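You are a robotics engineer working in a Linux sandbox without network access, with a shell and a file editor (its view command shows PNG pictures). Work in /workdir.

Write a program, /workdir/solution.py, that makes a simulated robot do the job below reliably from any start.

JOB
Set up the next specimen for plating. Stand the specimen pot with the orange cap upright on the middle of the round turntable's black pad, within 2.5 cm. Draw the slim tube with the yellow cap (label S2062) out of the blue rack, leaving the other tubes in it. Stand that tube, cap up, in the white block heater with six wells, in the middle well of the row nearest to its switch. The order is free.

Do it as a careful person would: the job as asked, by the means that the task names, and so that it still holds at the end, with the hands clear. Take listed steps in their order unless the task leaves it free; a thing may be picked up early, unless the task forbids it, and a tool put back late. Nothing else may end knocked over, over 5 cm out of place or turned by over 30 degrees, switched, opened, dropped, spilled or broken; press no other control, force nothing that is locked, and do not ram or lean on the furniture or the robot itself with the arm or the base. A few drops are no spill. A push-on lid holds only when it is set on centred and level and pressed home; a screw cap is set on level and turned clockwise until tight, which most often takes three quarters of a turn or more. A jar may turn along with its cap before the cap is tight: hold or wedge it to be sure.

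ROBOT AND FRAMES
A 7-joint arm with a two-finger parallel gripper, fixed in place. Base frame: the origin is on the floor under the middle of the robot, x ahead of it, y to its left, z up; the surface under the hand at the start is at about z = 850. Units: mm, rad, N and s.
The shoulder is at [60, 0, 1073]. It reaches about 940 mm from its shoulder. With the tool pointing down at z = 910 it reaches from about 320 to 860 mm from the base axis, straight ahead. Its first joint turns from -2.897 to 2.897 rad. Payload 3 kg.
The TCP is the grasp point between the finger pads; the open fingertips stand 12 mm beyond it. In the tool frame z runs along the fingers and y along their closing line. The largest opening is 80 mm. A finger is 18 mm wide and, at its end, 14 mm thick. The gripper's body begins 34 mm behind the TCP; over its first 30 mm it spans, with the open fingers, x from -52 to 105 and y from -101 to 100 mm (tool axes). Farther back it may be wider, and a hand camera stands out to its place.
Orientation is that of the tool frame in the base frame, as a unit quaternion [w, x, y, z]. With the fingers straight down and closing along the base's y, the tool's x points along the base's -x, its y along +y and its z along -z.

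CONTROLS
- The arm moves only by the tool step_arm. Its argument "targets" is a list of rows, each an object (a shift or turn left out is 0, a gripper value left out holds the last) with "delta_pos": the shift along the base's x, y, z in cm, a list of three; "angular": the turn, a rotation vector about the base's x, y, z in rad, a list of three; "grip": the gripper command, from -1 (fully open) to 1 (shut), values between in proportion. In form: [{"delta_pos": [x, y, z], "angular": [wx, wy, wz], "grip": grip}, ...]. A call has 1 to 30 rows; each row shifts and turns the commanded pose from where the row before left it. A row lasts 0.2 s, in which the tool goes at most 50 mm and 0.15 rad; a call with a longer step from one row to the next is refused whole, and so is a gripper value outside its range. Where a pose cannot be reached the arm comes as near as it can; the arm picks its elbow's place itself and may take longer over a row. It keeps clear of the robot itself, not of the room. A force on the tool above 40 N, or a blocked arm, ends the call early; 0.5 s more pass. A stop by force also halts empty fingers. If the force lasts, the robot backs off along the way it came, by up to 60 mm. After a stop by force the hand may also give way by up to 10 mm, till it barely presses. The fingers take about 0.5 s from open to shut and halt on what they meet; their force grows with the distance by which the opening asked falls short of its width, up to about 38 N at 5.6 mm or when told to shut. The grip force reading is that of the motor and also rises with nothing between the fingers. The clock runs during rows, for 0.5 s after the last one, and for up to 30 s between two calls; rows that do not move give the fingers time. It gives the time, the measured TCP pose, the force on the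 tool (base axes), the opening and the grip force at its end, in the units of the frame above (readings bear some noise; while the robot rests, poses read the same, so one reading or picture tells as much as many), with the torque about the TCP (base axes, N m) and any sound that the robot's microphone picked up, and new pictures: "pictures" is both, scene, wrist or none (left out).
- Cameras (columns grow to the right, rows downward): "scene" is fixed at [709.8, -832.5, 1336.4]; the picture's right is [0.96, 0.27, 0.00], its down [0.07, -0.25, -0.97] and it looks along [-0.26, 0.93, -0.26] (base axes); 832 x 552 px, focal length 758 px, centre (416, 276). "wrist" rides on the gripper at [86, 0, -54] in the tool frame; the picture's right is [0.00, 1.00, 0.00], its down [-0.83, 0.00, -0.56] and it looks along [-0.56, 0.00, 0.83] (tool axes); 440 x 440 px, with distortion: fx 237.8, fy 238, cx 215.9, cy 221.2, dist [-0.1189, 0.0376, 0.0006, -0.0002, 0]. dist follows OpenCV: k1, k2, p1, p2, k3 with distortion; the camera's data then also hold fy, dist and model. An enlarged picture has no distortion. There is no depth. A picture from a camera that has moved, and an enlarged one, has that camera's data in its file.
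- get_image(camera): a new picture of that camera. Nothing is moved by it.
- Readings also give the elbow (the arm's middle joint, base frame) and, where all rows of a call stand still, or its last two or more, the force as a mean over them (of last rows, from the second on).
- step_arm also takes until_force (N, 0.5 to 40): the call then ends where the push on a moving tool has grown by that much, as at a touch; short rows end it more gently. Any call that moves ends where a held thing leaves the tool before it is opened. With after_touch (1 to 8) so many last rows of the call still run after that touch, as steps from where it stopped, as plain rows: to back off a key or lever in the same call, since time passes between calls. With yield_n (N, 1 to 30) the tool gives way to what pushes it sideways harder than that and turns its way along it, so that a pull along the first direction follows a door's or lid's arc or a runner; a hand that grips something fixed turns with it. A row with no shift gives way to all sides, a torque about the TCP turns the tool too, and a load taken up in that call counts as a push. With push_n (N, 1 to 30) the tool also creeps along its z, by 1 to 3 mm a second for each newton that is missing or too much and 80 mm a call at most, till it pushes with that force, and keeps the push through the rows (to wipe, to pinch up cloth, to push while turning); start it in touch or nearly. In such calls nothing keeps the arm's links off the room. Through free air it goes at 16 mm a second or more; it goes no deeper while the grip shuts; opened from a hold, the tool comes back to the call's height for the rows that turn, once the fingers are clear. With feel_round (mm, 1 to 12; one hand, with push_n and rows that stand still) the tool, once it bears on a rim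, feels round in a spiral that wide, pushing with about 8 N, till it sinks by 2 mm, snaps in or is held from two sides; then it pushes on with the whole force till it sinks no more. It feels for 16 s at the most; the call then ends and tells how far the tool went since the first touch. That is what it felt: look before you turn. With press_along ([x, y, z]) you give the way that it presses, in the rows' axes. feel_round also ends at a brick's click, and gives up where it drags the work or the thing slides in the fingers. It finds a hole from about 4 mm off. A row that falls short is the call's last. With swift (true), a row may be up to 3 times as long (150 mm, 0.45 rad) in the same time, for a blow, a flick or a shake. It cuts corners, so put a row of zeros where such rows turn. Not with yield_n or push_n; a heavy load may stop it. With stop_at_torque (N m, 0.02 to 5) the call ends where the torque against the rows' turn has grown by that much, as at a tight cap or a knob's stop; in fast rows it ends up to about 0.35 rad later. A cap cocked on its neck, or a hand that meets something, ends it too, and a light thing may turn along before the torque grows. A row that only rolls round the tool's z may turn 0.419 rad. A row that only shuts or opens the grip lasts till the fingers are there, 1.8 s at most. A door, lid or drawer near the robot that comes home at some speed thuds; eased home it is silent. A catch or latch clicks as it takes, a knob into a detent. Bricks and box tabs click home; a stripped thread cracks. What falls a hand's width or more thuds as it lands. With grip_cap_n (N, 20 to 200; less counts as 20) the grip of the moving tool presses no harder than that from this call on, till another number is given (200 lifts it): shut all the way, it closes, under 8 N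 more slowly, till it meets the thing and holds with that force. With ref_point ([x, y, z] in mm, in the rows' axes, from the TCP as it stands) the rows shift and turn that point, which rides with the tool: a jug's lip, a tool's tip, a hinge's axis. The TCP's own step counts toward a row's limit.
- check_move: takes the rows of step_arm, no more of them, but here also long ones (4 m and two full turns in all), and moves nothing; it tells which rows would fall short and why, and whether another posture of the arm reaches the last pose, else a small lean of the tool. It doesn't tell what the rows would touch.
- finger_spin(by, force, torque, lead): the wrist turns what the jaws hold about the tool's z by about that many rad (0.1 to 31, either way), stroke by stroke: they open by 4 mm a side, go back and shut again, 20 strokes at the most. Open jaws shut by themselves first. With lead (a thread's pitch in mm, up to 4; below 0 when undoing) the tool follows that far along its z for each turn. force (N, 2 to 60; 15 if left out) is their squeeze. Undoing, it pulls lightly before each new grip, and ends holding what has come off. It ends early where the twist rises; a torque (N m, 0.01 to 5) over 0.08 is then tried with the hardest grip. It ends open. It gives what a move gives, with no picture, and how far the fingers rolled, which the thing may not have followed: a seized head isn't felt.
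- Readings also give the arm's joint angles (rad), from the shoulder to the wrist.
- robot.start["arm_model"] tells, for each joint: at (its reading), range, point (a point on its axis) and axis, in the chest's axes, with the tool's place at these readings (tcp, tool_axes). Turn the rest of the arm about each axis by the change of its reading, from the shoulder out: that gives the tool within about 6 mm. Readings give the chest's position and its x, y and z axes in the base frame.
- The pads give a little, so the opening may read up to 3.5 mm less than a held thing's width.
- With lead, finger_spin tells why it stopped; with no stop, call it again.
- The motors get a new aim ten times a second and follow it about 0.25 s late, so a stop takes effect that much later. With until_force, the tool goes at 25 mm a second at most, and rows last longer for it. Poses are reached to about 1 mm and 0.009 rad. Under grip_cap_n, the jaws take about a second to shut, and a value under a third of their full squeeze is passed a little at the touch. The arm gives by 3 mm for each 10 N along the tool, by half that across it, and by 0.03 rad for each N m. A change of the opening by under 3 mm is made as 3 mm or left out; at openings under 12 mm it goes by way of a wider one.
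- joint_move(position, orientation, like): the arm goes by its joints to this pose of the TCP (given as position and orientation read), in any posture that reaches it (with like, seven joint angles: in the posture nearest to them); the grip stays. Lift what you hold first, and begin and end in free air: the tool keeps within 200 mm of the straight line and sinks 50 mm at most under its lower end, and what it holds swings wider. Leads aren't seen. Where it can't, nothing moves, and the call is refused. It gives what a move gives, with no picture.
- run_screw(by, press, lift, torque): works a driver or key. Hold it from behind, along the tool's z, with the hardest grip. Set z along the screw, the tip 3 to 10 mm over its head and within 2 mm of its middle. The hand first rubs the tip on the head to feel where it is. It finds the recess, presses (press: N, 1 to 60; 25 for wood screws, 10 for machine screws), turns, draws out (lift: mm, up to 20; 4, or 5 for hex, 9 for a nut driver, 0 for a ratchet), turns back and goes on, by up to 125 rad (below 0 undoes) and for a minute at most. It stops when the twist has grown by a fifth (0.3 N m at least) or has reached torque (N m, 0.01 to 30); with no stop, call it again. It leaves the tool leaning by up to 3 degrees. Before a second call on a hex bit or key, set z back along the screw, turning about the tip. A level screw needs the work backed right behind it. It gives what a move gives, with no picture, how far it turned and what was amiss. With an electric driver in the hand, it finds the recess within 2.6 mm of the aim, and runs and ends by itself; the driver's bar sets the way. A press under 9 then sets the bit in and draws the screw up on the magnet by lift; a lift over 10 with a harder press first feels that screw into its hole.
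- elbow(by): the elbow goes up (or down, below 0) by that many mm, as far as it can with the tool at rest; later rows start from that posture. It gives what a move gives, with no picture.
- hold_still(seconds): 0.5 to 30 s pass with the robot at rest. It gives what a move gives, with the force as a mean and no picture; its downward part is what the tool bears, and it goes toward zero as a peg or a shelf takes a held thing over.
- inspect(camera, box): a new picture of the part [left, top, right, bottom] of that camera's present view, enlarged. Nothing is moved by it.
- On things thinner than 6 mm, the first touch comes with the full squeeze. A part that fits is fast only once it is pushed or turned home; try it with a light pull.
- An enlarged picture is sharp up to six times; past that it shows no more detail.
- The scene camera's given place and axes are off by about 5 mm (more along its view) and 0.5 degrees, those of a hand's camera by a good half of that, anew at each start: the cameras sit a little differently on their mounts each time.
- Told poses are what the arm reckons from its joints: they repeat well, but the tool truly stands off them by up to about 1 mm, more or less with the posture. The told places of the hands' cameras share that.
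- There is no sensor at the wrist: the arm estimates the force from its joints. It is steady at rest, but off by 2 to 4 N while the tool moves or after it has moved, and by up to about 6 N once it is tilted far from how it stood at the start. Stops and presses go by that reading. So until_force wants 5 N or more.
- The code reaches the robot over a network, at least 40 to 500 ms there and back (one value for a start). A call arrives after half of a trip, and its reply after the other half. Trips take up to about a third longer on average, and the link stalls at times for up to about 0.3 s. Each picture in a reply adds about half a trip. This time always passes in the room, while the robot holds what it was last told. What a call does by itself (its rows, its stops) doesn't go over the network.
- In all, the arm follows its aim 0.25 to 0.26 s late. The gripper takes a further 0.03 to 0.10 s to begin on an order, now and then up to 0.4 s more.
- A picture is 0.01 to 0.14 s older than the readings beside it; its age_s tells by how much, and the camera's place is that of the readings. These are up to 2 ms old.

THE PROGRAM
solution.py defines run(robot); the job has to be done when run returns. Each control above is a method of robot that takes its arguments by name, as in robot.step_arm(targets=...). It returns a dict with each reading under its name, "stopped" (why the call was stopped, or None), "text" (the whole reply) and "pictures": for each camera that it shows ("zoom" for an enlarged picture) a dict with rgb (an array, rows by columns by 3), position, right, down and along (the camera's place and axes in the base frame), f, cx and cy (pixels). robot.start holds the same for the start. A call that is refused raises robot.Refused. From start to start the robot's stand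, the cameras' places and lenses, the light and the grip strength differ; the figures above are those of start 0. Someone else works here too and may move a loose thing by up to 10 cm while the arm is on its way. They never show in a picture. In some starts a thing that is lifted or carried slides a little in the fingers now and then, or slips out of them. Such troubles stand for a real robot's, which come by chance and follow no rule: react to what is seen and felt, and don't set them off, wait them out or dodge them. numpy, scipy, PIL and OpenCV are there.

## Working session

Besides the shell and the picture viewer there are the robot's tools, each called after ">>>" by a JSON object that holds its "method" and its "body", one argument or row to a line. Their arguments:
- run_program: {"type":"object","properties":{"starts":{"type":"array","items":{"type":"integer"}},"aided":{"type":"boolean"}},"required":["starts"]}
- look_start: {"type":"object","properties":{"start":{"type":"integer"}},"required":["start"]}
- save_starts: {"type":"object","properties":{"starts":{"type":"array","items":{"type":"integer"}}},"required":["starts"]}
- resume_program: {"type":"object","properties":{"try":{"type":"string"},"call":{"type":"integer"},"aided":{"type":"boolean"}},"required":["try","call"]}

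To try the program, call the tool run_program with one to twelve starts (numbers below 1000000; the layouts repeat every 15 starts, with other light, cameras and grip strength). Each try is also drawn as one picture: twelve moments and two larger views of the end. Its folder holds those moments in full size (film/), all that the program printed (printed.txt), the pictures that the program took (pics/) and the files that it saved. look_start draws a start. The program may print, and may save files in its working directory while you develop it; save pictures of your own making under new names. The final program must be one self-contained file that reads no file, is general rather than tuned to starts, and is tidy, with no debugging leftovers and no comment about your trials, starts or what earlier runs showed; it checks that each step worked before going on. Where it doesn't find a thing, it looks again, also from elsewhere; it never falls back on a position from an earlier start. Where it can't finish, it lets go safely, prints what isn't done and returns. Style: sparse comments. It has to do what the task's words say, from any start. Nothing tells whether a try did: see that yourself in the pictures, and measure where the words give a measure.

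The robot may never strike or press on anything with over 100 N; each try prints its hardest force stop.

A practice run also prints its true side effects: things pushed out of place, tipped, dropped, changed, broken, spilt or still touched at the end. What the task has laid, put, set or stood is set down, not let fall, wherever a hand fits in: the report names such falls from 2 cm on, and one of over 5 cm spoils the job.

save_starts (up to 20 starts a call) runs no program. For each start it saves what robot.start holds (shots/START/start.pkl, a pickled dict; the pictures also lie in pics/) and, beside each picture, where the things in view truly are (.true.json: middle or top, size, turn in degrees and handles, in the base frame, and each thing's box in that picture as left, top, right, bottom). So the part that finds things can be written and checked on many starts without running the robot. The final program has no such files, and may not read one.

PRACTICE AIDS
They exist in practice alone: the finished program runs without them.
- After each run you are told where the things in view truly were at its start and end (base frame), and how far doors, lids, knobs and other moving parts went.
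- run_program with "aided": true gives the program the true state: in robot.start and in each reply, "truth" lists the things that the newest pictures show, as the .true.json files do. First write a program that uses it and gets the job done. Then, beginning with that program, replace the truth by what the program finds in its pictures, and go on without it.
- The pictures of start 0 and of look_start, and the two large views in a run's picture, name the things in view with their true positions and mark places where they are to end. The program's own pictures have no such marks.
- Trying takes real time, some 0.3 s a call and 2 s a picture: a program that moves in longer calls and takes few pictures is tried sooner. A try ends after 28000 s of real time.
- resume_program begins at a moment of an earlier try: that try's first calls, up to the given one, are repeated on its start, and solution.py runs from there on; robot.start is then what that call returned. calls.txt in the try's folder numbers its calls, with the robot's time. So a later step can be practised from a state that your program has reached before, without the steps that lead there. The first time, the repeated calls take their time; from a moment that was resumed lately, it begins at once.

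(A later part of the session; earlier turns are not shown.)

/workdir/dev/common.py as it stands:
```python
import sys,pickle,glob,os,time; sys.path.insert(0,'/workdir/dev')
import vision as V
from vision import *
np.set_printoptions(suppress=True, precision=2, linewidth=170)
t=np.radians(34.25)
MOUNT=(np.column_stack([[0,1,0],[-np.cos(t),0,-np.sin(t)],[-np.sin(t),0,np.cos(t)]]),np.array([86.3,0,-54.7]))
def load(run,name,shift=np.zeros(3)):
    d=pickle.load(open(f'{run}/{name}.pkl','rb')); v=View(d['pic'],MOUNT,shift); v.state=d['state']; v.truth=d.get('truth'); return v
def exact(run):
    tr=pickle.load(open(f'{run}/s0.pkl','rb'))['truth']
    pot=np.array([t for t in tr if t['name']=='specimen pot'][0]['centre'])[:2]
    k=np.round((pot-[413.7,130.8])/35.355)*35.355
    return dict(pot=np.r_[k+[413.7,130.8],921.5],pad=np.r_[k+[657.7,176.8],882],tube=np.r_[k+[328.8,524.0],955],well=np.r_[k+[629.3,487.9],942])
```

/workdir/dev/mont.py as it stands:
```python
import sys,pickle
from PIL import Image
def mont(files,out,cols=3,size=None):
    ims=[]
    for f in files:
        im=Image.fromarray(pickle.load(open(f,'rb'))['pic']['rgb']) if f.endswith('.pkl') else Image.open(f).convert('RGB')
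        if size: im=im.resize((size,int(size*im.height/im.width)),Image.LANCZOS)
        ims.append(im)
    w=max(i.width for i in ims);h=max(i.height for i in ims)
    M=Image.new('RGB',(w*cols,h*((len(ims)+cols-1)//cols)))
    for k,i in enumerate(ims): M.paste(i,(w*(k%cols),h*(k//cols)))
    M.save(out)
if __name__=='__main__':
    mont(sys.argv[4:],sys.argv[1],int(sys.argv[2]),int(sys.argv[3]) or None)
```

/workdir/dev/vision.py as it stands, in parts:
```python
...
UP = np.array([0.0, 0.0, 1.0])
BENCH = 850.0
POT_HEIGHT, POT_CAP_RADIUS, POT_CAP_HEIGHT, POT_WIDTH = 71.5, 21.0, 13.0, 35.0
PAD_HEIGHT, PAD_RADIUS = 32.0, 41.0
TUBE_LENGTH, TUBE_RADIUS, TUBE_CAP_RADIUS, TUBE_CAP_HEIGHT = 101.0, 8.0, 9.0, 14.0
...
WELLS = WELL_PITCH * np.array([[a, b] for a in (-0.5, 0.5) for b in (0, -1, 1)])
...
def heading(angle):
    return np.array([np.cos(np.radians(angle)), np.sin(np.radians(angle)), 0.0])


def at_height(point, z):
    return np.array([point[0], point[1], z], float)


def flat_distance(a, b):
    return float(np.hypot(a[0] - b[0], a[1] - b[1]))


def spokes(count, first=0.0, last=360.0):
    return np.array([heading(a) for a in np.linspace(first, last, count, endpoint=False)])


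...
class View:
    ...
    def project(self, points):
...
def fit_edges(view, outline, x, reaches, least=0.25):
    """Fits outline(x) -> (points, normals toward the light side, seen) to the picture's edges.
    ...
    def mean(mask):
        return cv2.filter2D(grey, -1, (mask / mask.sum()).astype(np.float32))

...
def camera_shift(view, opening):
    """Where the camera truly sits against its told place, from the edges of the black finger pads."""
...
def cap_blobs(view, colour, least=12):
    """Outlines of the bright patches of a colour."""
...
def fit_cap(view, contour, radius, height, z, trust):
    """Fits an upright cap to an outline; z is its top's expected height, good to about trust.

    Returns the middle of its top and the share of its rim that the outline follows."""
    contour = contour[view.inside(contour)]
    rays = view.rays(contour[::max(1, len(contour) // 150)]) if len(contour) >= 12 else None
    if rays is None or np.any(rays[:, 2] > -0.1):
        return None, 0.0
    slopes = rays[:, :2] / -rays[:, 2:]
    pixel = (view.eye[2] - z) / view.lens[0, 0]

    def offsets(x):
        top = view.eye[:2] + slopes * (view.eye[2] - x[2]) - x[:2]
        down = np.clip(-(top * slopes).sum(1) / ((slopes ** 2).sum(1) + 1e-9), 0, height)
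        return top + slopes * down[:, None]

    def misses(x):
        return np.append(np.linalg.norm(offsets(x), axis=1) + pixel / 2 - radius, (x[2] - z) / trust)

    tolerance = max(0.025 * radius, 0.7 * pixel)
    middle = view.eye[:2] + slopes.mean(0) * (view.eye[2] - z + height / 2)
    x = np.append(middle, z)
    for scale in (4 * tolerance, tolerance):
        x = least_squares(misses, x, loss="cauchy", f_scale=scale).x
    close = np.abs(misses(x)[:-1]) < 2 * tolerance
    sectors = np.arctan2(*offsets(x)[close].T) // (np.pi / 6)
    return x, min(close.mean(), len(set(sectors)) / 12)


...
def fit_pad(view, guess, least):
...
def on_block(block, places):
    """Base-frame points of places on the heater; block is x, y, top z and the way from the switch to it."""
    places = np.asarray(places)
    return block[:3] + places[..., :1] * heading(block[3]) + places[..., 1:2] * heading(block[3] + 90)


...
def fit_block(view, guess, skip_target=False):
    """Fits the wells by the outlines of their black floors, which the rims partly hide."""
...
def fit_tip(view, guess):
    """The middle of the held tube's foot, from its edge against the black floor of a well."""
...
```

View /workdir/v/a.png

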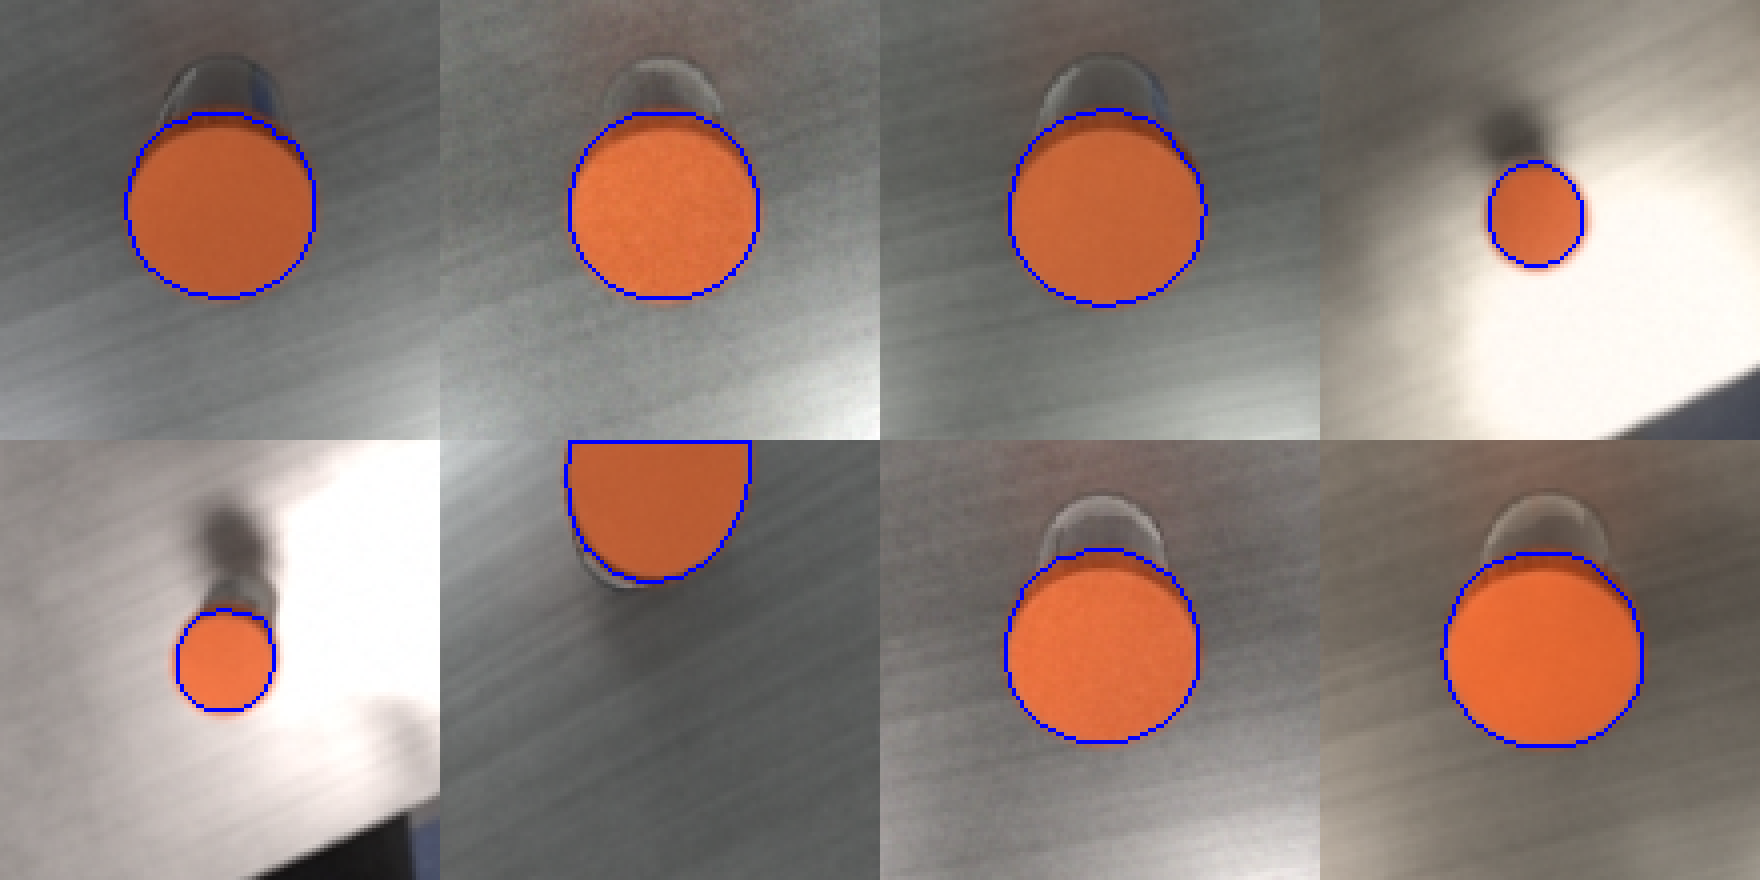

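```bash
cd /workdir; cat > dev/t5.py <<'E'
from common import *
import collections
R=collections.defaultdict(list)
for s in [3,4,5,6,7,8,10,11,12]:
    run=f'runs/005_start{s}'; ex=exact(run)
    f=load(run,'f80'); sh=camera_shift(f,f.state['opening'])
    for n in ['s0','d0','p0','p1','p15']:
        v=load(run,n,sh)
        best=None
        for c in cap_blobs(v,'orange'):
            for r in np.arange(19,23,.1):
                x,q=fit_cap(v,c,r,13,921.5,0.01)
                if x is not None and flat_distance(x,ex['pot'])<5: R[('pot',n,round(r,1))].append(q)
    for n in ['s1','t0','t1','t1z']:
        v=load(run,n,sh)
        for c in cap_blobs(v,'yellow'):
            x,q=fit_cap(v,c,9,14,955,0.01)
            if x is None or flat_distance(x,ex['tube'])>4: continue
            for r in np.arange(8,10,.1):
                x,q=fit_cap(v,c,r,14,955,0.01); R[('tube',n,round(r,1))].append(q)
            if n[0]=='t': print(s,n,fit_cap(v,c,9,14,955,0.01)[0]-ex['tube'],fit_cap(v,c,9,14,955,30)[0]-ex['tube'])
    v=load(run,'d0',sh); rim=spokes(90)
    x,q=fit_edges(v,lambda x:(at_height(x,882)+x[2]*rim,rim,np.ones(90,bool)),np.r_[ex['pad'][:2],41],(8,4),.2); print('pad',x-np.r_[ex['pad'][:2],0],q)
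for k in sorted({k[:2] for k in R}):
    print(k,' '.join(f'{q[2]}:{np.mean(R[q]):.2f}' for q in sorted(R) if q[:2]==k and round(q[2]*10)%2==0))
E
python3 dev/t5.py; grep -h -A12 '"specimen pot"' shots/0/pics/*wrist*.true.json shots/0/pics/*scene*.true.json | head -40
```

```text
3 t0 [-0.34 -0.29 -0.  ] [-0.76 -0.26 -4.47]
3 t1 [-0.49 -0.04 -0.  ] [-1.07  0.04 -2.91]
3 t1z [-0.76 -0.25 -0.  ] [-1.16 -0.18 -1.75]
pad [-0.72 -1.3  41.69] 1.0
4 t0 [ 0.52  0.48 -0.  ] [-0.35  0.48 -7.42]
4 t1 [ 0.57  0.3  -0.  ] [ 0.01  0.31 -2.47]
4 t1z [ 0.61  0.21 -0.  ] [ 0.53  0.22 -0.31]
pad [ 0.49 -1.02 41.82] 1.0
5 t0 [0.65 0.34 0.  ] [0.92 0.27 2.51]
5 t1 [0.8  0.11 0.  ] [0.97 0.08 0.78]
5 t1z [ 0.75 -0.03  0.  ] [ 0.89 -0.06  0.61]
pad [ 0.26  0.74 41.68] 1.0
6 t0 [ 0.56  1.47 -0.  ] [-0.37  1.58 -8.65]
6 t1 [ 0.6   0.77 -0.  ] [-0.13  0.84 -3.28]
6 t1z [ 0.63  0.64 -0.  ] [ 0.41  0.68 -0.87]
pad [ 1.46 -0.38 41.44] 1.0
7 t0 [ 0.11 -0.06 -0.  ] [ 0.   -0.08 -0.98]
7 t1 [ 0.01 -0.4  -0.  ] [-0.31 -0.44 -1.53]
7 t1z [-0.13 -0.55 -0.  ] [-0.14 -0.55 -0.08]
pad [-0.25 -1.26 41.74] 1.0
8 t0 [ 0.2 -0.6 -0. ] [-0.23 -0.58 -4.13]
8 t1 [ 0.1 -0.7 -0. ] [ 0.07 -0.7  -0.14]
8 t1z [ 0.11 -0.75  0.  ] [ 0.23 -0.77  0.51]
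pad [ 0.27 -1.74 41.62] 1.0
10 t0 [-1.27  1.17 -0.  ] [-2.21  1.11 -8.35]
10 t1 [-1.37  0.53 -0.  ] [-1.93  0.54 -2.66]
10 t1z [-1.47  0.38 -0.  ] [-1.66  0.38 -0.81]
pad [-0.25 -1.59 41.66] 1.0
11 t0 [ 0.54  0.54 -0.  ] [-0.08  0.47 -6.1 ]
11 t1 [ 0.22  0.48 -0.  ] [-0.07  0.46 -1.44]
11 t1z [ 0.1   0.36 -0.  ] [ 0.04  0.36 -0.28]
pad [-1.09  0.59 41.71] 1.0
12 t0 [ 0.04 -0.19 -0.  ] [-0.5  -0.08 -5.85]
12 t1 [ 0.07 -0.41 -0.  ] [-0.43 -0.35 -2.47]
12 t1z [-0.06 -0.62 -0.  ] [-0.33 -0.57 -1.09]
pad [ 0.5  -1.62 41.55] 1.0
('pot', 'd0') 19.0:0.56 19.2:0.59 19.4:0.61 19.6:0.64 19.8:0.66 20.0:0.67 20.2:0.67 20.4:0.67 20.6:0.66 20.8:0.66 21.0:0.66 21.2:0.66 21.4:0.63 21.6:0.61 21.8:0.59 22.0:0.56 22.2:0.56 22.4:0.54 22.6:0.50 22.8:0.49
('pot', 'p0') 19.0:0.45 19.2:0.47 19.4:0.52 19.6:0.57 19.8:0.65 20.0:0.75 20.2:0.84 20.4:0.92 20.6:0.96 20.8:0.95 21.0:0.94 21.2:0.88 21.4:0.77 21.6:0.69 21.8:0.61 22.0:0.57 22.2:0.54 22.4:0.52 22.6:0.49 22.8:0.47
('pot', 'p1') 19.0:0.67 19.2:0.62 19.4:0.70 19.6:0.80 19.8:0.89 20.0:0.93 20.2:0.94 20.4:0.90 20.6:0.83 20.8:0.71 21.0:0.64 21.2:0.63 21.4:0.84 21.6:0.99 21.8:0.74 22.0:0.46 22.2:0.46 22.4:0.42 22.6:0.42 22.8:0.41
('pot', 'p15') 19.0:0.87 19.2:0.94 19.4:0.95 19.6:0.97 19.8:0.99 20.0:0.97 20.2:0.94 20.4:0.94 20.6:0.92 20.8:0.91 21.0:0.89 21.2:0.89 21.4:0.88 21.6:0.98 21.8:0.98 22.2:0.42 22.4:0.42 22.6:0.42 22.8:0.39
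('pot', 's0') 19.0:0.83 19.2:0.91 19.4:0.95 19.6:0.96 19.8:0.98 20.0:0.99 20.2:0.99 20.4:0.99 20.6:0.98 20.8:0.96 21.0:0.93 21.2:0.90 21.4:0.85 21.6:0.81 21.8:0.76 22.0:0.69 22.2:0.64 22.4:0.60 22.6:0.57 22.8:0.53
('tube', 's1') 8.0:0.99 8.2:0.99 8.4:1.00 8.6:1.00 8.8:0.99 9.0:0.98 9.2:0.94 9.4:0.90 9.6:0.82 9.8:0.73
('tube', 't0') 8.0:0.89 8.2:0.97 8.4:1.00 8.6:1.00 8.8:1.00 9.0:1.00 9.2:1.00 9.4:0.97 9.6:0.81 9.8:0.64
('tube', 't1') 8.0:0.53 8.2:0.64 8.4:0.85 8.6:0.98 8.8:1.00 9.0:1.00 9.2:0.94 9.4:0.76 9.6:0.65 9.8:0.56
('tube', 't1z') 8.0:0.37 8.2:0.41 8.4:0.50 8.6:0.65 8.8:0.89 9.0:0.96 9.2:0.82 9.4:0.67 9.6:0.51 9.8:0.45
{"time_s": 0.0, "things": [{"name": "specimen pot", "centre": [414.0, 131.0, 884.0], "size": [36.0, 34.0, 68.0], "yaw": 135.0, "tilt": 0, "foot_top_z": [850.0, 918.0], "box": [17, 219, 48, 245]}, {"name": "turntable's pad", "top": [658.0, 177.0, 882.0], "size": [94.0, 94.0], "yaw": 135.0}, {"name": "sample tube", "centre": [329.0, 524.0, 903.0], "size": [16.0, 16.0, 98.0], "yaw": -32.0, "tilt": 0, "foot_top_z": [854.0, 952.0], "box": [217, 196, 227, 211]}, {"name": "block heater's middle front well", "top": [629.0, 488.0, 900.0], "size": [19.0, 19.0], "yaw": 135.0}, {"name": "tube cap", "centre": [303.0, 499.0, 948.0], "size": [18.0, 18.0, 14.0], "yaw": -65.0, "tilt": 0, "foot_top_z": [941.0, 955.0], "box": [198, 194, 211, 210]}, {"name": "tube cap", "centre": [303.0, 549.0, 948.0], "size": [18.0, 18.0, 14.0], "yaw": -43.0, "tilt": 0, "foot_top_z": [941.0, 955.0], "box": [233, 194, 246, 210]}, {"name": "tube cap", "centre": [329.0, 524.0, 948.0], "size": [18.0, 18.0, 14.0], "yaw": -32.0, "tilt": 0, "foot_top_z": [941.0, 955.0], "box": [216, 209, 228, 224]}, {"name": "tube cap", "centre": [329.0, 473.0, 948.0], "size": [18.0, 18.0, 14.0], "yaw": -54.0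, "tilt": 0, "foot_top_z": [941.0, 955.0], "box": [182, 210, 194, 224]}, {"name": "tube cap", "centre": [380.0, 473.0, 948.0], "size": [18.0, 18.0, 14.0], "yaw": -21.0, "tilt": 0, "foot_top_z": [941.0, 955.0], "box": [184, 236, 196, 250]}, {"name": "sample tube", "centre": [303.0, 499.0, 903.0], "size": [16.0, 16.0, 98.0], "yaw": -65.0, "tilt": 0, "foot_top_z": [854.0, 952.0], "box": [200, 183, 211, 197]}, {"name": "sample tube", "centre": [303.0, 549.0, 903.0], "size": [16.0, 16.0, 98.0], "yaw": -43.0, "tilt": 0, "foot_top_z": [854.0, 952.0], "box": [232, 183, 244, 198]}, {"name": "sample tube", "centre": [329.0, 473.0, 903.0], "size": [16.0, 16.0, 98.0], "yaw": -54.0, "tilt": 0, "foot_top_z": [854.0, 952.0], "box": [184, 196, 196, 212]}, {"name": "sample tube", "centre": [380.0, 473.0, 903.0], "size": [16.0, 16.0, 98.0], "yaw": -21.0, "tilt": 0, "foot_top_z": [854.0, 952.0], "box": [186, 222, 197, 238]}, {"name": "blue tube rack", "centre": [329.0, 499.0, 875.0], "size": [152.0, 76.0, 50.0], "yaw": -45.0, "tilt": 0, "foot_top_z": [850.0, 900.0], "box": [160, 146, 255, 236]}, {"name": "white tube rack", "centre": [194.0, 633.0, 875.0], "size": [152.0, 76.0, 50.0], "yaw": -45.0, "tilt": 0, "foot_top_z": [850.0, 900.0], "box": [239, 52, 362, 173]}, {"name": "vortex mixer switch", "centre": [421.0, 608.0, 901.0], "handles": [[421.0, 608.0, 907.0]], "moves": "turns", "axis": [0.0, 0.0, -1.0], "pivot": [421.0, 608.0, 890.0], "now": 0.0, "shut_open": [0.0, 90.0], "box": [257, 236, 271, 253]}]}
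--
{"time_s": 0.0, "things": [{"name": "specimen pot", "centre": [414.0, 131.0, 884.0], "size": [36.0, 34.0, 68.0], "yaw": 135.0, "tilt": 0, "foot_top_z": [850.0, 918.0], "box": [392, 391, 418, 430]}, {"name": "turntable's pad", "top": [658.0, 177.0, 882.0], "size": [94.0, 94.0], "yaw": 135.0}, {"name": "sample tube", "centre": [329.0, 524.0, 903.0], "size": [16.0, 16.0, 98.0], "yaw": -32.0, "tilt": 0, "foot_top_z": [854.0, 952.0], "box": [418, 292, 426, 325]}, {"name": "block heater's middle front well", "top": [629.0, 488.0, 900.0], "size": [19.0, 19.0], "yaw": 135.0}, {"name": "tube cap", "centre": [303.0, 499.0, 948.0], "size": [18.0, 18.0, 14.0], "yaw": -65.0, "tilt": 0, "foot_top_z": [941.0, 955.0], "box": [401, 285, 411, 294]}, {"name": "tube cap", "centre": [303.0, 549.0, 948.0], "size": [18.0, 18.0, 14.0], "yaw": -43.0, "tilt": 0, "foot_top_z": [941.0, 955.0], "box": [408, 278, 418, 288]}, {"name": "tube cap", "centre": [329.0, 524.0, 948.0], "size": [18.0, 18.0, 14.0], "yaw": -32.0, "tilt": 0, "foot_top_z": [941.0, 955.0], "box": [417, 283, 427, 292]}, {"name": "tube cap", "centre": [329.0, 473.0, 948.0], "size": [18.0, 18.0, 14.0], "yaw": -54.0, "tilt": 0, "foot_top_z": [941.0, 955.0], "box": [410, 289, 420, 299]}, {"name": "tube cap", "centre": [380.0, 473.0, 948.0], "size": [18.0, 18.0, 14.0], "yaw": -21.0, "tilt": 0, "foot_top_z": [941.0, 955.0], "box": [436, 291, 446, 301]}, {"name": "sample tube", "centre": [303.0, 499.0, 903.0], "size": [16.0, 16.0, 98.0], "yaw": -65.0, "tilt": 0, "foot_top_z": [854.0, 952.0], "box": [401, 294, 410, 332]}, {"name": "sample tube", "centre": [303.0, 549.0, 903.0], "size": [16.0, 16.0, 98.0], "yaw": -43.0, "tilt": 0, "foot_top_z": [854.0, 952.0]}, {"name": "sample tube", "centre": [329.0, 473.0, 903.0], "size": [16.0, 16.0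, 98.0], "yaw": -54.0, "tilt": 0, "foot_top_z": [854.0, 952.0], "box": [410, 299, 419, 337]}, {"name": "sample tube", "centre": [380.0, 473.0, 903.0], "size": [16.0, 16.0, 98.0], "yaw": -21.0, "tilt": 0, "foot_top_z": [854.0, 952.0], "box": [437, 300, 446, 323]}, {"name": "blue tube rack", "centre": [329.0, 499.0, 875.0], "size": [152.0, 76.0, 50.0], "yaw": -45.0, "tilt": 0, "foot_top_z": [850.0, 900.0], "box": [383, 305, 456, 355]}, {"name": "white tube rack", "centre": [194.0, 633.0, 875.0], "size": [152.0, 76.0, 50.0], "yaw": -45.0, "tilt": 0, "foot_top_z": [850.0, 900.0], "box": [344, 281, 402, 326]}, {"name": "vortex mixer switch", "centre": [421.0, 608.0, 901.0], "handles": [[421.0, 608.0, 907.0]], "moves": "turns", "axis": [0.0, 0.0, -1.0], "pivot": [421.0, 608.0, 890.0], "now": 0.0, "shut_open": [0.0, 90.0], "box": [471, 294, 484, 309]}]}
```

```bash
cd /workdir; python3 dev/mont.py v/a.png 4 0 runs/005_start4/{p1,p15,p2,p3,p4,p6,p7,t2z,t3z,t5z,w2z,w3}.pkl; python3 - <<'E'
import sys; sys.path.insert(0,'dev')
from common import *
ex=exact('runs/005_start4'); print(ex)
for n in 'p0,p1,p15,p2,p3,p4,p6,p7,t1z,t2z,t3z,t5z,w0,w1z,w2z,w3'.split(','):
    v=load('runs/005_start4',n); print(n,v.tcp,v.lens[0,0],v.state['opening'])
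for s in range(15):
    d=pickle.load(open(f'shots/{s}/start.pkl','rb')); print(s,d['position'],d['orientation'],end=' | ')
print(d.keys()); print(d['arm_model'])
E
```

```text
{'pot': array([449.06, 236.87, 921.5 ]), 'pad': array([693.06, 282.87, 882.  ]), 'tube': array([364.16, 630.07, 955.  ]), 'well': array([664.65, 593.96, 942.  ])}
p0 [ 448.81  235.97 1050.77] 237.8 80.0
p1 [448.66 236.23 971.18] 237.8 80.0
p15 [448.67 236.08 913.17] 237.8 80.0
p2 [448.68 235.85 912.96] 237.8 40.0
p3 [448.87 235.93 976.32] 237.8 40.0
p4 [692.49 282.49 975.08] 237.8 40.0
p6 [ 692.61  282.67 1020.12] 237.8 80.0
p7 [ 613.29  283.68 1130.01] 237.8 80.0
t1z [355.5  630.28 998.4 ] 548.8 27.9
t2z [366.78 630.24 950.51] 621.5 27.9
t3z [366.67 630.37 950.51] 621.5 17.7
t5z [ 366.58  630.07 1073.61] 621.5 17.7
w0 [ 663.32  591.69 1061.3 ] 237.8 17.7
w1z [ 667.14  595.54 1044.71] 550.9 17.7
w2z [667.09 595.73 996.5 ] 550.9 17.7
w3 [ 666.52  594.68 1056.03] 237.8 33.7
0 [217.0, 516.6, 1197.4] [0.001, 0.001, 1.0, 0.001] | 1 [478.5, 90.1, 1176.3] [0.0, 0.0, 1.0, -0.001] | 2 [254.3, 289.2, 1179.2] [0.001, 0.0, 1.0, 0.001] | 3 [158.3, 523.5, 1181.5] [0.0, 0.0, 1.0, 0.0] | 4 [424.4, -47.6, 1112.1] [0.0, 0.0, 1.0, 0.0] | 5 [379.1, 135.1, 1151.8] [0.001, 0.0, 1.0, 0.001] | 6 [417.1, 278.4, 1200.2] [0.0, 0.0, 1.0, 0.0] | 7 [494.8, -93.6, 1161.5] [-0.001, 0.0, 1.0, 0.001] | 8 [406.5, 107.3, 1151.9] [0.0, 0.0, 1.0, 0.0] | 9 [351.3, 390.0, 1143.9] [0.0, 0.0, 1.0, 0.0] | 10 [501.8, 52.9, 1117.8] [0.0, 0.001, 1.0, -0.001] | 11 [269.1, 286.7, 1193.4] [0.0, 0.0, 1.0, 0.0] | 12 [395.4, 110.5, 1148.5] [0.0, 0.001, 1.0, 0.0] | 13 [211.6, 386.3, 1205.3] [0.0, -0.001, 1.0, 0.0] | 14 [371.0, -62.3, 1122.3] [0.0, 0.0, 1.0, 0.0] | dict_keys(['stopped', 'text', 't', 'position', 'orientation', 'contact_force', 'torque',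 'opening', 'finger_force', 'joint angles', 'elbow', 'chest position', 'chest axes', 'pictures', 'arm_model'])
{'at': [-0.03351, -0.784, -0.13369, 2.62655, -0.09826, 1.29661, -0.10175], 'range': [[-2.86234, 2.86234], [-1.72788, 1.72788], [-2.86234, 2.86234], [0.10472, 3.03687], [-2.86234, 2.86234], [-0.57596, 3.12414], [-3.64774, 2.07694]], 'point': [[60.0, 0.0, 0.0], [60.0, 0.0, 0.0], [-163.0, 7.5, 223.7], [-105.5, -5.4, 281.5], [283.5, -53.3, 256.3], [283.5, -53.3, 256.3], [371.0, -62.2, 149.2]], 'axis': [[0.0, 0.0, 1.0], [0.0335, 0.9994, 0.0], [-0.7058, 0.0237, 0.7081], [0.1275, 0.9874, 0.0941], [0.9575, -0.0978, -0.2715], [0.1015, 0.9948, -0.0004], [-0.0008, -0.0003, -1.0]], 'slides': [False, False, False, False, False, False, False], 'tcp': [370.9, -62.3, 49.2], 'tool_axes': [[-1.0, 0.0, 0.0008], [0.0, 1.0, -0.0003], [-0.0008, -0.0003, -1.0]]}
```

View /workdir/v/a.png

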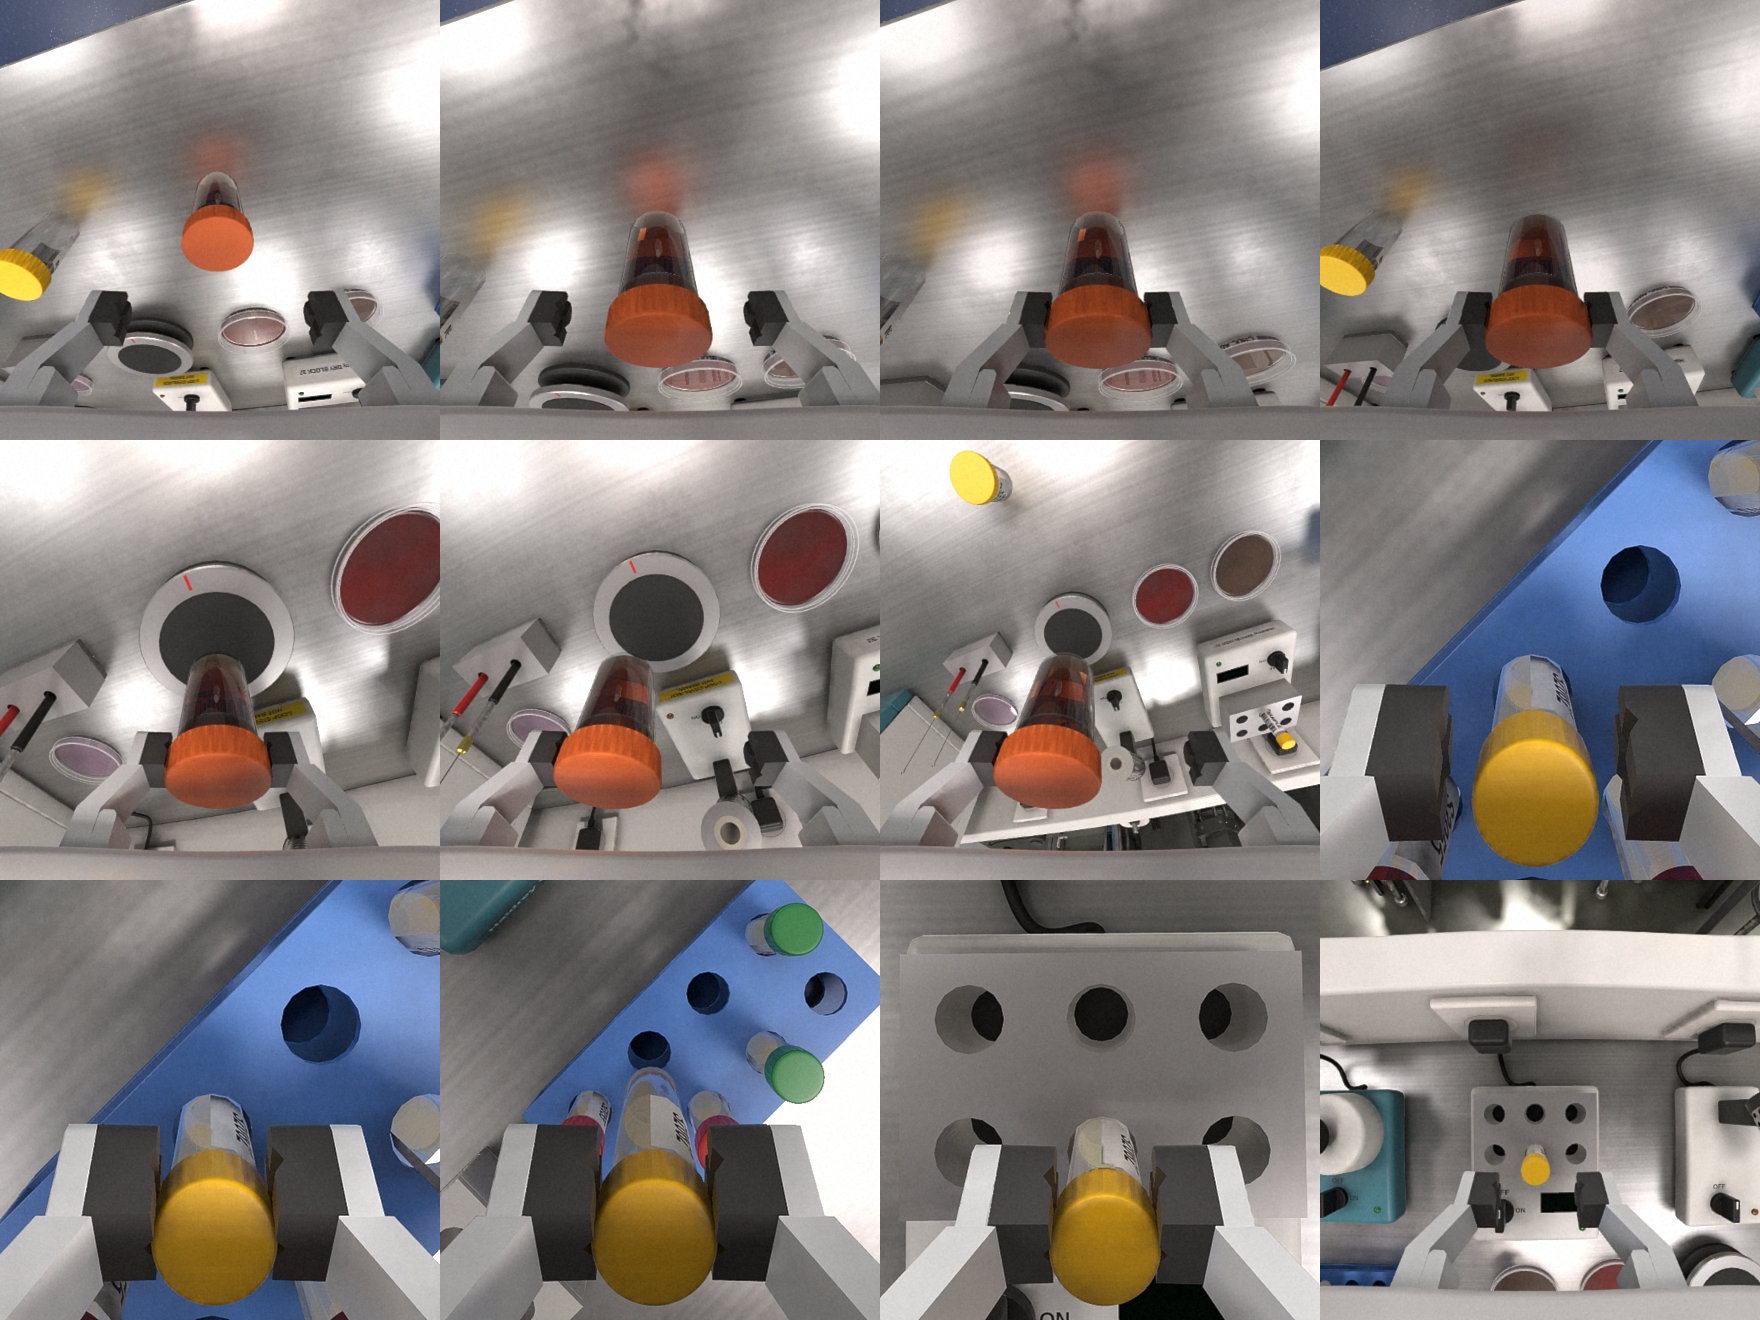

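```bash
cd /workdir; sed -i 's/71.5, 21.0, 13.0, 35.0/71.5, 20.7, 13.0, 35.0/; s/PAD_HEIGHT, PAD_RADIUS = 32.0, 41.0/PAD_HEIGHT, PAD_RADIUS = 32.0, 41.7/; s/tolerance = max(0.025 \* radius, 0.7 \* pixel)/tolerance = max(0.03 * radius, 0.7 * pixel)/' dev/vision.py; cat > dev/t6.py <<'E'
from common import *
ims=[]
for s in [3,4,5,6,7,8,10,11,12]:
    run=f'runs/005_start{s}'; ex=exact(run)
    f=load(run,'f80'); sh=camera_shift(f,f.state['opening'])
    o=[]
    for n in ['t2z','t3z','t5z','w1z','w2z']:
        v=load(run,n,sh)
        fits=sorted([fit_cap(v,c,9,14,v.tcp[2]+3,20) for c in cap_blobs(v,'yellow')],key=lambda f:-f[1])
        x,q=fits[0]; o.append(f'{n} {(x-v.tcp).round(1)} {q:.2f}')
        if n=='w1z':
            cap=x; tip=fit_tip(v,cap-101*UP)
            b=fit_block(v,np.r_[ex['well']+18*heading(45),45],True)
            w=on_block(b,WELLS[0])
            im=v.rgb.copy()
            if tip is not None:
                for p in v.project(tip+8*spokes(40)).round().astype(int): im[p[1],p[0]]=(255,0,0)
            p=v.project(cap-101*UP).astype(int)
            ims.append(cv2.resize(im[p[1]-60:p[1]+30,p[0]-45:p[0]+45],None,fx=5,fy=5,interpolation=cv2.INTER_CUBIC))
    print(s,*o); print('   tip-cap',None if tip is None else tip-cap,'well err',w-ex['well'],'cap-well',cap-w)
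    for n in ['p1','p15','p2','p3','p4']:
        v=load(run,n,sh)
        fits=sorted([fit_cap(v,c,20.7,13,921.5 if n in('p1','p15','p2') else 984,20) for c in cap_blobs(v,'orange')],key=lambda f:-f[1])
        x,q=fits[0]; print('   ',n,(x-v.tcp).round(1),round(q,2),end='')
    print('  pad',fit_pad(v,ex['pad']+[2,2,0],.4)-ex['pad'])
cv2.imwrite('v/a.png',np.vstack([np.hstack(ims[i:i+3]) for i in (0,3,6)])[...,::-1])
E
python3 dev/t6.py | sed 's/  */ /g'
```

```text
3 t2z [-1.9 -0.1 1.2] 0.92 t3z [-5.3 0.3 -6.4] 0.73 t5z [-5.2 0.3 -5.9] 0.73 w1z [-1.5 -1.4 0.2] 0.78 w2z [-1.5 -1.4 0.3] 0.81
 tip-cap [ 0.22 -0.01 -101. ] well err [-0.69 -0.47 -0.85] cap-well [ 0.51 -0.29 106.1 ]
 p1 [ 0.8 -0.6 -51.6] 0.98 p15 [-0. -0.6 7.3] 1.0 p2 [-0.3 -0.4 7.3] 1.0 p3 [-0.8 -0.5 7.8] 1.0 p4 [-0.2 -0.2 7.2] 0.98 pad [-0.72 -0.67 0. ]
4 t2z [-2.7 -0.2 3.5] 0.89 t3z [-3.5 -0. 1.7] 0.77 t5z [-4.7 -0.1 -0.3] 0.68 w1z [-1.7 -1.8 3.7] 0.79 w2z [-1.7 -1.8 3.8] 0.78
 tip-cap [ -0.18 0.67 -101. ] well err [ 0.3 0.71 -0.52] cap-well [ 0.46 -0.94 106.93]
 p1 [ 2.3 0.9 -52.6] 0.99 p15 [2.1 1.1 6.6] 1.0 p2 [2.4 1.1 6.8] 1.0 p3 [2.2 1.1 6.9] 0.99 p4 [2.8 0.9 6.7] 0.97 pad [-0.13 -0.41 0. ]
5 t2z [-1.2 1.4 2.5] 0.89 t3z [-5.9 0.7 -6.6] 0.71 t5z [-5.6 0.6 -5.8] 0.67 w1z [-0.7 -0.6 2.6] 0.66 w2z [-0.7 -0.7 2.6] 0.70
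 tip-cap [ -0.79 1.02 -101. ] well err [ 1.37 -0.35 -0.68] cap-well [ -1.1 -1.11 106.27]
 p1 [ 2.9 1.3 -50.4] 0.92 p15 [2.3 1.2 8.1] 1.0 p2 [2.7 0.7 8.1] 1.0 p3 [2.8 0.6 8. ] 1.0 p4 [4.1 0.4 7.2] 0.77 pad [ 0.07 -0.81 0. ]
6 t2z [-3.7 0.9 1.9] 0.92 t3z [-4.4 -0. 0.4] 0.74 t5z [-6.2 -0. -2.6] 0.66 w1z [-3. -2.4 1.3] 0.74 w2z [-2.9 -2.3 1.7] 0.74
 tip-cap [ -0.85 1.37 -101. ] well err [ 0.14 1.16 -1.49] cap-well [ -0.28 -3.53 106.8 ]
 p1 [ 2.7 -0.9 -51.1] 1.0 p15 [ 2.5 -0.4 7.2] 1.0 p2 [2.4 0.5 7.1] 1.0 p3 [2.3 0.5 7.2] 1.0 p4 [2.6 0.5 6.8] 1.0 pad [0.95 0.56 0. ]
7 t2z [-2.1 -0.2 2.5] 0.90 t3z [-4.7 -0.2 -2.6] 0.71 t5z [-2.6 0. 1.4] 0.73 w1z [-1.8 -1.8 1.3] 0.77 w2z [-1.8 -1.8 1.6] 0.78
 tip-cap [ -0.35 0.27 -101. ] well err [-0.25 -0.51 -0.92] cap-well [ -0.6 -1.01 107.17]
 p1 [ 2. 1.3 -52.6] 0.97 p15 [1.3 1.1 7.1] 1.0 p2 [1.6 0.6 7. ] 1.0 p3 [1.3 0.5 7.1] 0.97 p4 [1.5 0.4 7. ] 1.0 pad [-0.43 -1.18 0. ]
8 t2z [-1.4 1. 2.8] 0.91 t3z [-4.5 0.1 -3.2] 0.74 t5z [-4.3 0.1 -2.6] 0.72 w1z [-0.9 -1. 2.8] 0.80 w2z [-0.8 -1. 3.1] 0.77
 tip-cap [ -0.53 0.73 -101. ] well err [ 0.29 -0.87 -0.71] cap-well [ -0.86 -0.94 107.2 ]
 p1 [ 1. 0. -50.6] 1.0 p15 [ 1.9 -0.3 7.4] 0.95 p2 [1.4 0.1 7.4] 1.0 p3 [1.6 0.1 7.2] 0.93 p4 [1. 0.1 7.7] 1.0 pad [-0.1 -1.5 0. ]
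10 t2z [-1.8 -0.2 4. ] 0.91 t3z [-4.5 -0.2 -1.2] 0.72 t5z [-5. -0.2 -2. ] 0.79 w1z [-1.6 -1.7 2.7] 0.86 w2z [-1.5 -1.5 3.3] 0.85
 tip-cap [ -0.93 0.3 -101. ] well err [-2.04 0.84 -0.03] cap-well [ 0.38 -1.43 105.07]
 p1 [ 1.2 1.2 -52.8] 0.96 p15 [0.5 1.3 6.6] 0.99 p2 [0.7 0.1 7. ] 0.99 p3 [0.3 0.1 7.4] 1.0 p4 [0.8 0. 7. ] 0.97 pad [-0.55 -0.61 0. ]
11 t2z [-0.5 1.5 3.3] 0.90 t3z [-3. -0.5 -1.8] 0.69 t5z [-3. -0.5 -1.6] 0.68 w1z [-0.4 -0.5 2.9] 0.82 w2z [-0.4 -0.5 3.2] 0.82
 tip-cap [ -0.88 0.84 -101. ] well err [ 0.53 0.36 -0.48] cap-well [ -0.52 -0.58 106.44]
 p1 [ 3.1 1.2 -51.6] 1.0 p15 [3.1 1.1 7.3] 1.0 p2 [3.1 1.5 7. ] 0.85 p3 [2.9 1.5 7.1] 1.0 p4 [2.8 1.1 7.4] 0.89 pad [-0.27 0.53 0. ]
12 t2z [-0.9 1.1 1.1] 0.79 t3z [-2.6 0.2 -3.8] 0.75 t5z [-3.7 0.4 -9. ] 0.71 w1z [-0.5 -0.5 2.5] 0.84 w2z [-0.5 -0.4 2.8] 0.86
 tip-cap [ -0.75 0.24 -101. ] well err [-0.09 -1.02 -0.97] cap-well [ -0.17 0.18 106.74]
 p1 [ 1.4 0.6 -50.8] 1.0 p15 [1.4 0.8 8.1] 1.0 p2 [1.7 0.3 7.7] 1.0 p3 [1.4 0.2 7.9] 0.9 p4 [2.5 0.3 7. ] 0.67 pad [ 0.23 -1.11 0. ]
```

View /workdir/v/a.png

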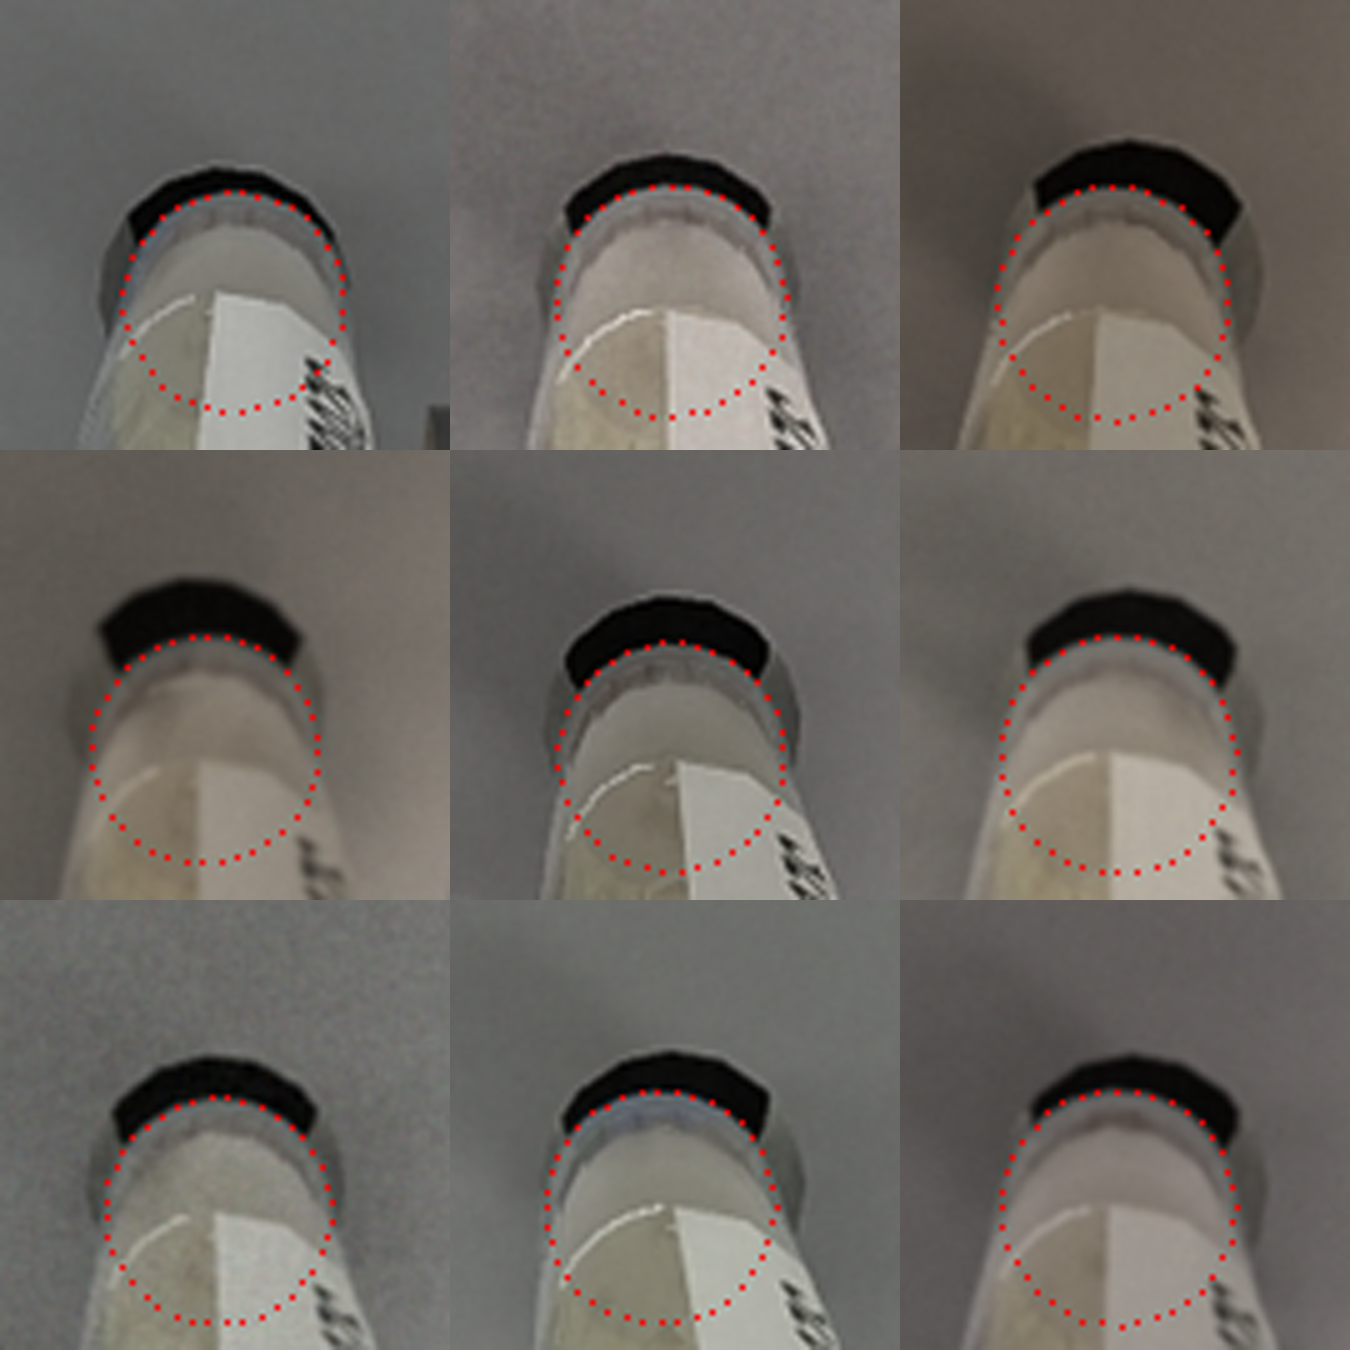

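```bash
cd /workdir; python3 - <<'E'
import sys; sys.path.insert(0,'dev')
from common import *
import json
for s in range(0,15,2):
    d=pickle.load(open(f'shots/{s}/start.pkl','rb')); m=d['arm_model']; p=d['pictures']['wrist']
    ax=np.column_stack([p[k] for k in ('right','down','along')]); o=[]
    for T in (np.array(m['tool_axes']).T,np.array(m['tool_axes'])):
        o.append(np.degrees(Rotation.from_matrix(T.T@ax@MOUNT[0].T).as_rotvec()))
    T=np.array(m['tool_axes']).T
    print(s,o,T.T@(np.array(p['position'])-np.add(d['chest position'],m['tcp'])),d['chest position'],p['f'],p['rgb'].shape,p['position'])
seen={}
for f in glob.glob('runs/005_start0/*.pkl'):
    for t in pickle.load(open(f,'rb'))['truth'] or []:
        if 'tube' not in t['name']: seen[t['name']+str(np.round(np.array(t.get('centre',t.get('top')))[:2]/30))]=t
for k,t in sorted(seen.items()): print(t['name'],t.get('centre',t.get('top')),t.get('size'),t.get('foot_top_z'))
E
```

```text
0 [array([-0.01,  0.03,  0.04]), array([-0.01, -0.15,  0.04])] [ 85.31  -0.1  -54.84] [-0.2, -0.0, 1073.1] 237.8 (440, 440, 3) [ 131.4  516.4 1252.1]
2 [array([-0.08, -0.02, -0.02]), array([-0.08, -0.17, -0.03])] [ 85.83  -0.37 -54.81] [-0.1, -0.1, 1073.0] 237.8 (440, 440, 3) [ 168.2  288.7 1233.9]
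4 [array([-0.07, -0.  ,  0.05]), array([-0.07,  0.03,  0.05])] [ 85.72  -0.26 -54.97] [-0.1, -0.1, 1072.9] 237.8 (440, 440, 3) [ 338.6  -48.1 1167. ]
6 [array([-0.04, -0.03,  0.07]), array([-0.04, -0.  ,  0.07])] [ 85.61   0.05 -54.38] [-0.1, 0.1, 1073.1] 237.8 (440, 440, 3) [ 331.4  278.5 1254.8]
8 [array([0.  , 0.05, 0.02]), array([0.  , 0.04, 0.02])] [ 86.29  -0.62 -54.61] [0.2, -0.1, 1073.1] 237.8 (440, 440, 3) [ 320.5  106.7 1206.8]
10 [array([-0.01,  0.07,  0.04]), array([-0.01, -0.02,  0.04])] [ 86.76   0.05 -55.27] [-0.1, -0.1, 1072.8] 237.8 (440, 440, 3) [ 415.    53.3 1172.8]
12 [array([0.04, 0.04, 0.04]), array([ 0.04, -0.06,  0.04])] [ 86.45  -0.69 -54.68] [0.0, 0.2, 1073.0] 237.8 (440, 440, 3) [ 309.1  110.1 1203.1]
14 [array([-0.12,  0.06,  0.01]), array([-0.12,  0.15,  0.01])] [ 86.64  -0.52 -54.83] [-0.1, 0.0, 1073.0] 237.8 (440, 440, 3) [ 284.2  -62.8 1177.1]
block heater cord [671.0, 571.0, 867.0] None None
block heater plug [683.0, 599.0, 935.0] [36.0, 40.0, 43.0] [915.0, 955.0]
block heater switch [556.0, 465.0, 911.0] None None
block heater's middle front well [629.0, 488.0, 900.0] [19.0, 19.0] None
block heater [615.0, 474.0, 896.0] [140.0, 170.0, 92.0] [850.0, 942.0]
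blood agar dish [559.0, 276.0, 857.0] [87.0, 87.0, 14.0] [850.0, 864.0]
chocolate agar dish [474.0, 354.0, 857.0] [87.0, 87.0, 14.0] [850.0, 864.0]
loop stand [760.0, 53.0, 872.0] [90.0, 44.0, 45.0] [850.0, 895.0]
loop steriliser cord [833.0, 408.0, 867.0] None None
loop steriliser plug [846.0, 436.0, 935.0] [36.0, 40.0, 43.0] [915.0, 955.0]
loop steriliser [778.0, 311.0, 936.0] [100.0, 170.0, 173.0] [850.0, 1023.0]
mixer cup [484.0, 654.0, 938.0] None None
petri dish lid [474.0, 354.0, 861.0] [94.0, 94.0, 9.0] [857.0, 866.0]
petri dish lid [559.0, 276.0, 861.0] [94.0, 94.0, 9.0] [857.0, 866.0]
petri dish lid [891.0, 99.0, 861.0] [94.0, 94.0, 9.0] [857.0, 866.0]
plate turntable [658.0, 177.0, 860.0] [112.0, 112.0, 20.0] [850.0, 870.0]
pot cap [414.0, 131.0, 915.0] [42.0, 42.0, 13.0] [908.0, 921.0]
pot cap [520.0, 25.0, 915.0] [42.0, 42.0, 13.0] [908.0, 921.0]
specimen pot [414.0, 131.0, 884.0] [36.0, 34.0, 68.0] [850.0, 918.0]
specimen pot [520.0, 25.0, 884.0] [36.0, 34.0, 68.0] [850.0, 918.0]
steriliser switch [732.0, 279.0, 897.0] None None
turntable disc [658.0, 177.0, 877.0] None None
turntable's pad [658.0, 177.0, 882.0] [94.0, 94.0] None
vortex mixer plug [528.0, 754.0, 935.0] [36.0, 40.0, 43.0] [915.0, 955.0]
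vortex mixer switch [421.0, 608.0, 901.0] None None
vortex mixer [463.0, 633.0, 888.0] [110.0, 160.0, 76.0] [850.0, 926.0]
wire loop [749.0, 73.0, 960.0] [8.0, 8.0, 204.0] [858.0, 1062.0]
wire loop [780.0, 42.0, 960.0] [8.0, 8.0, 204.0] [858.0, 1062.0]
```

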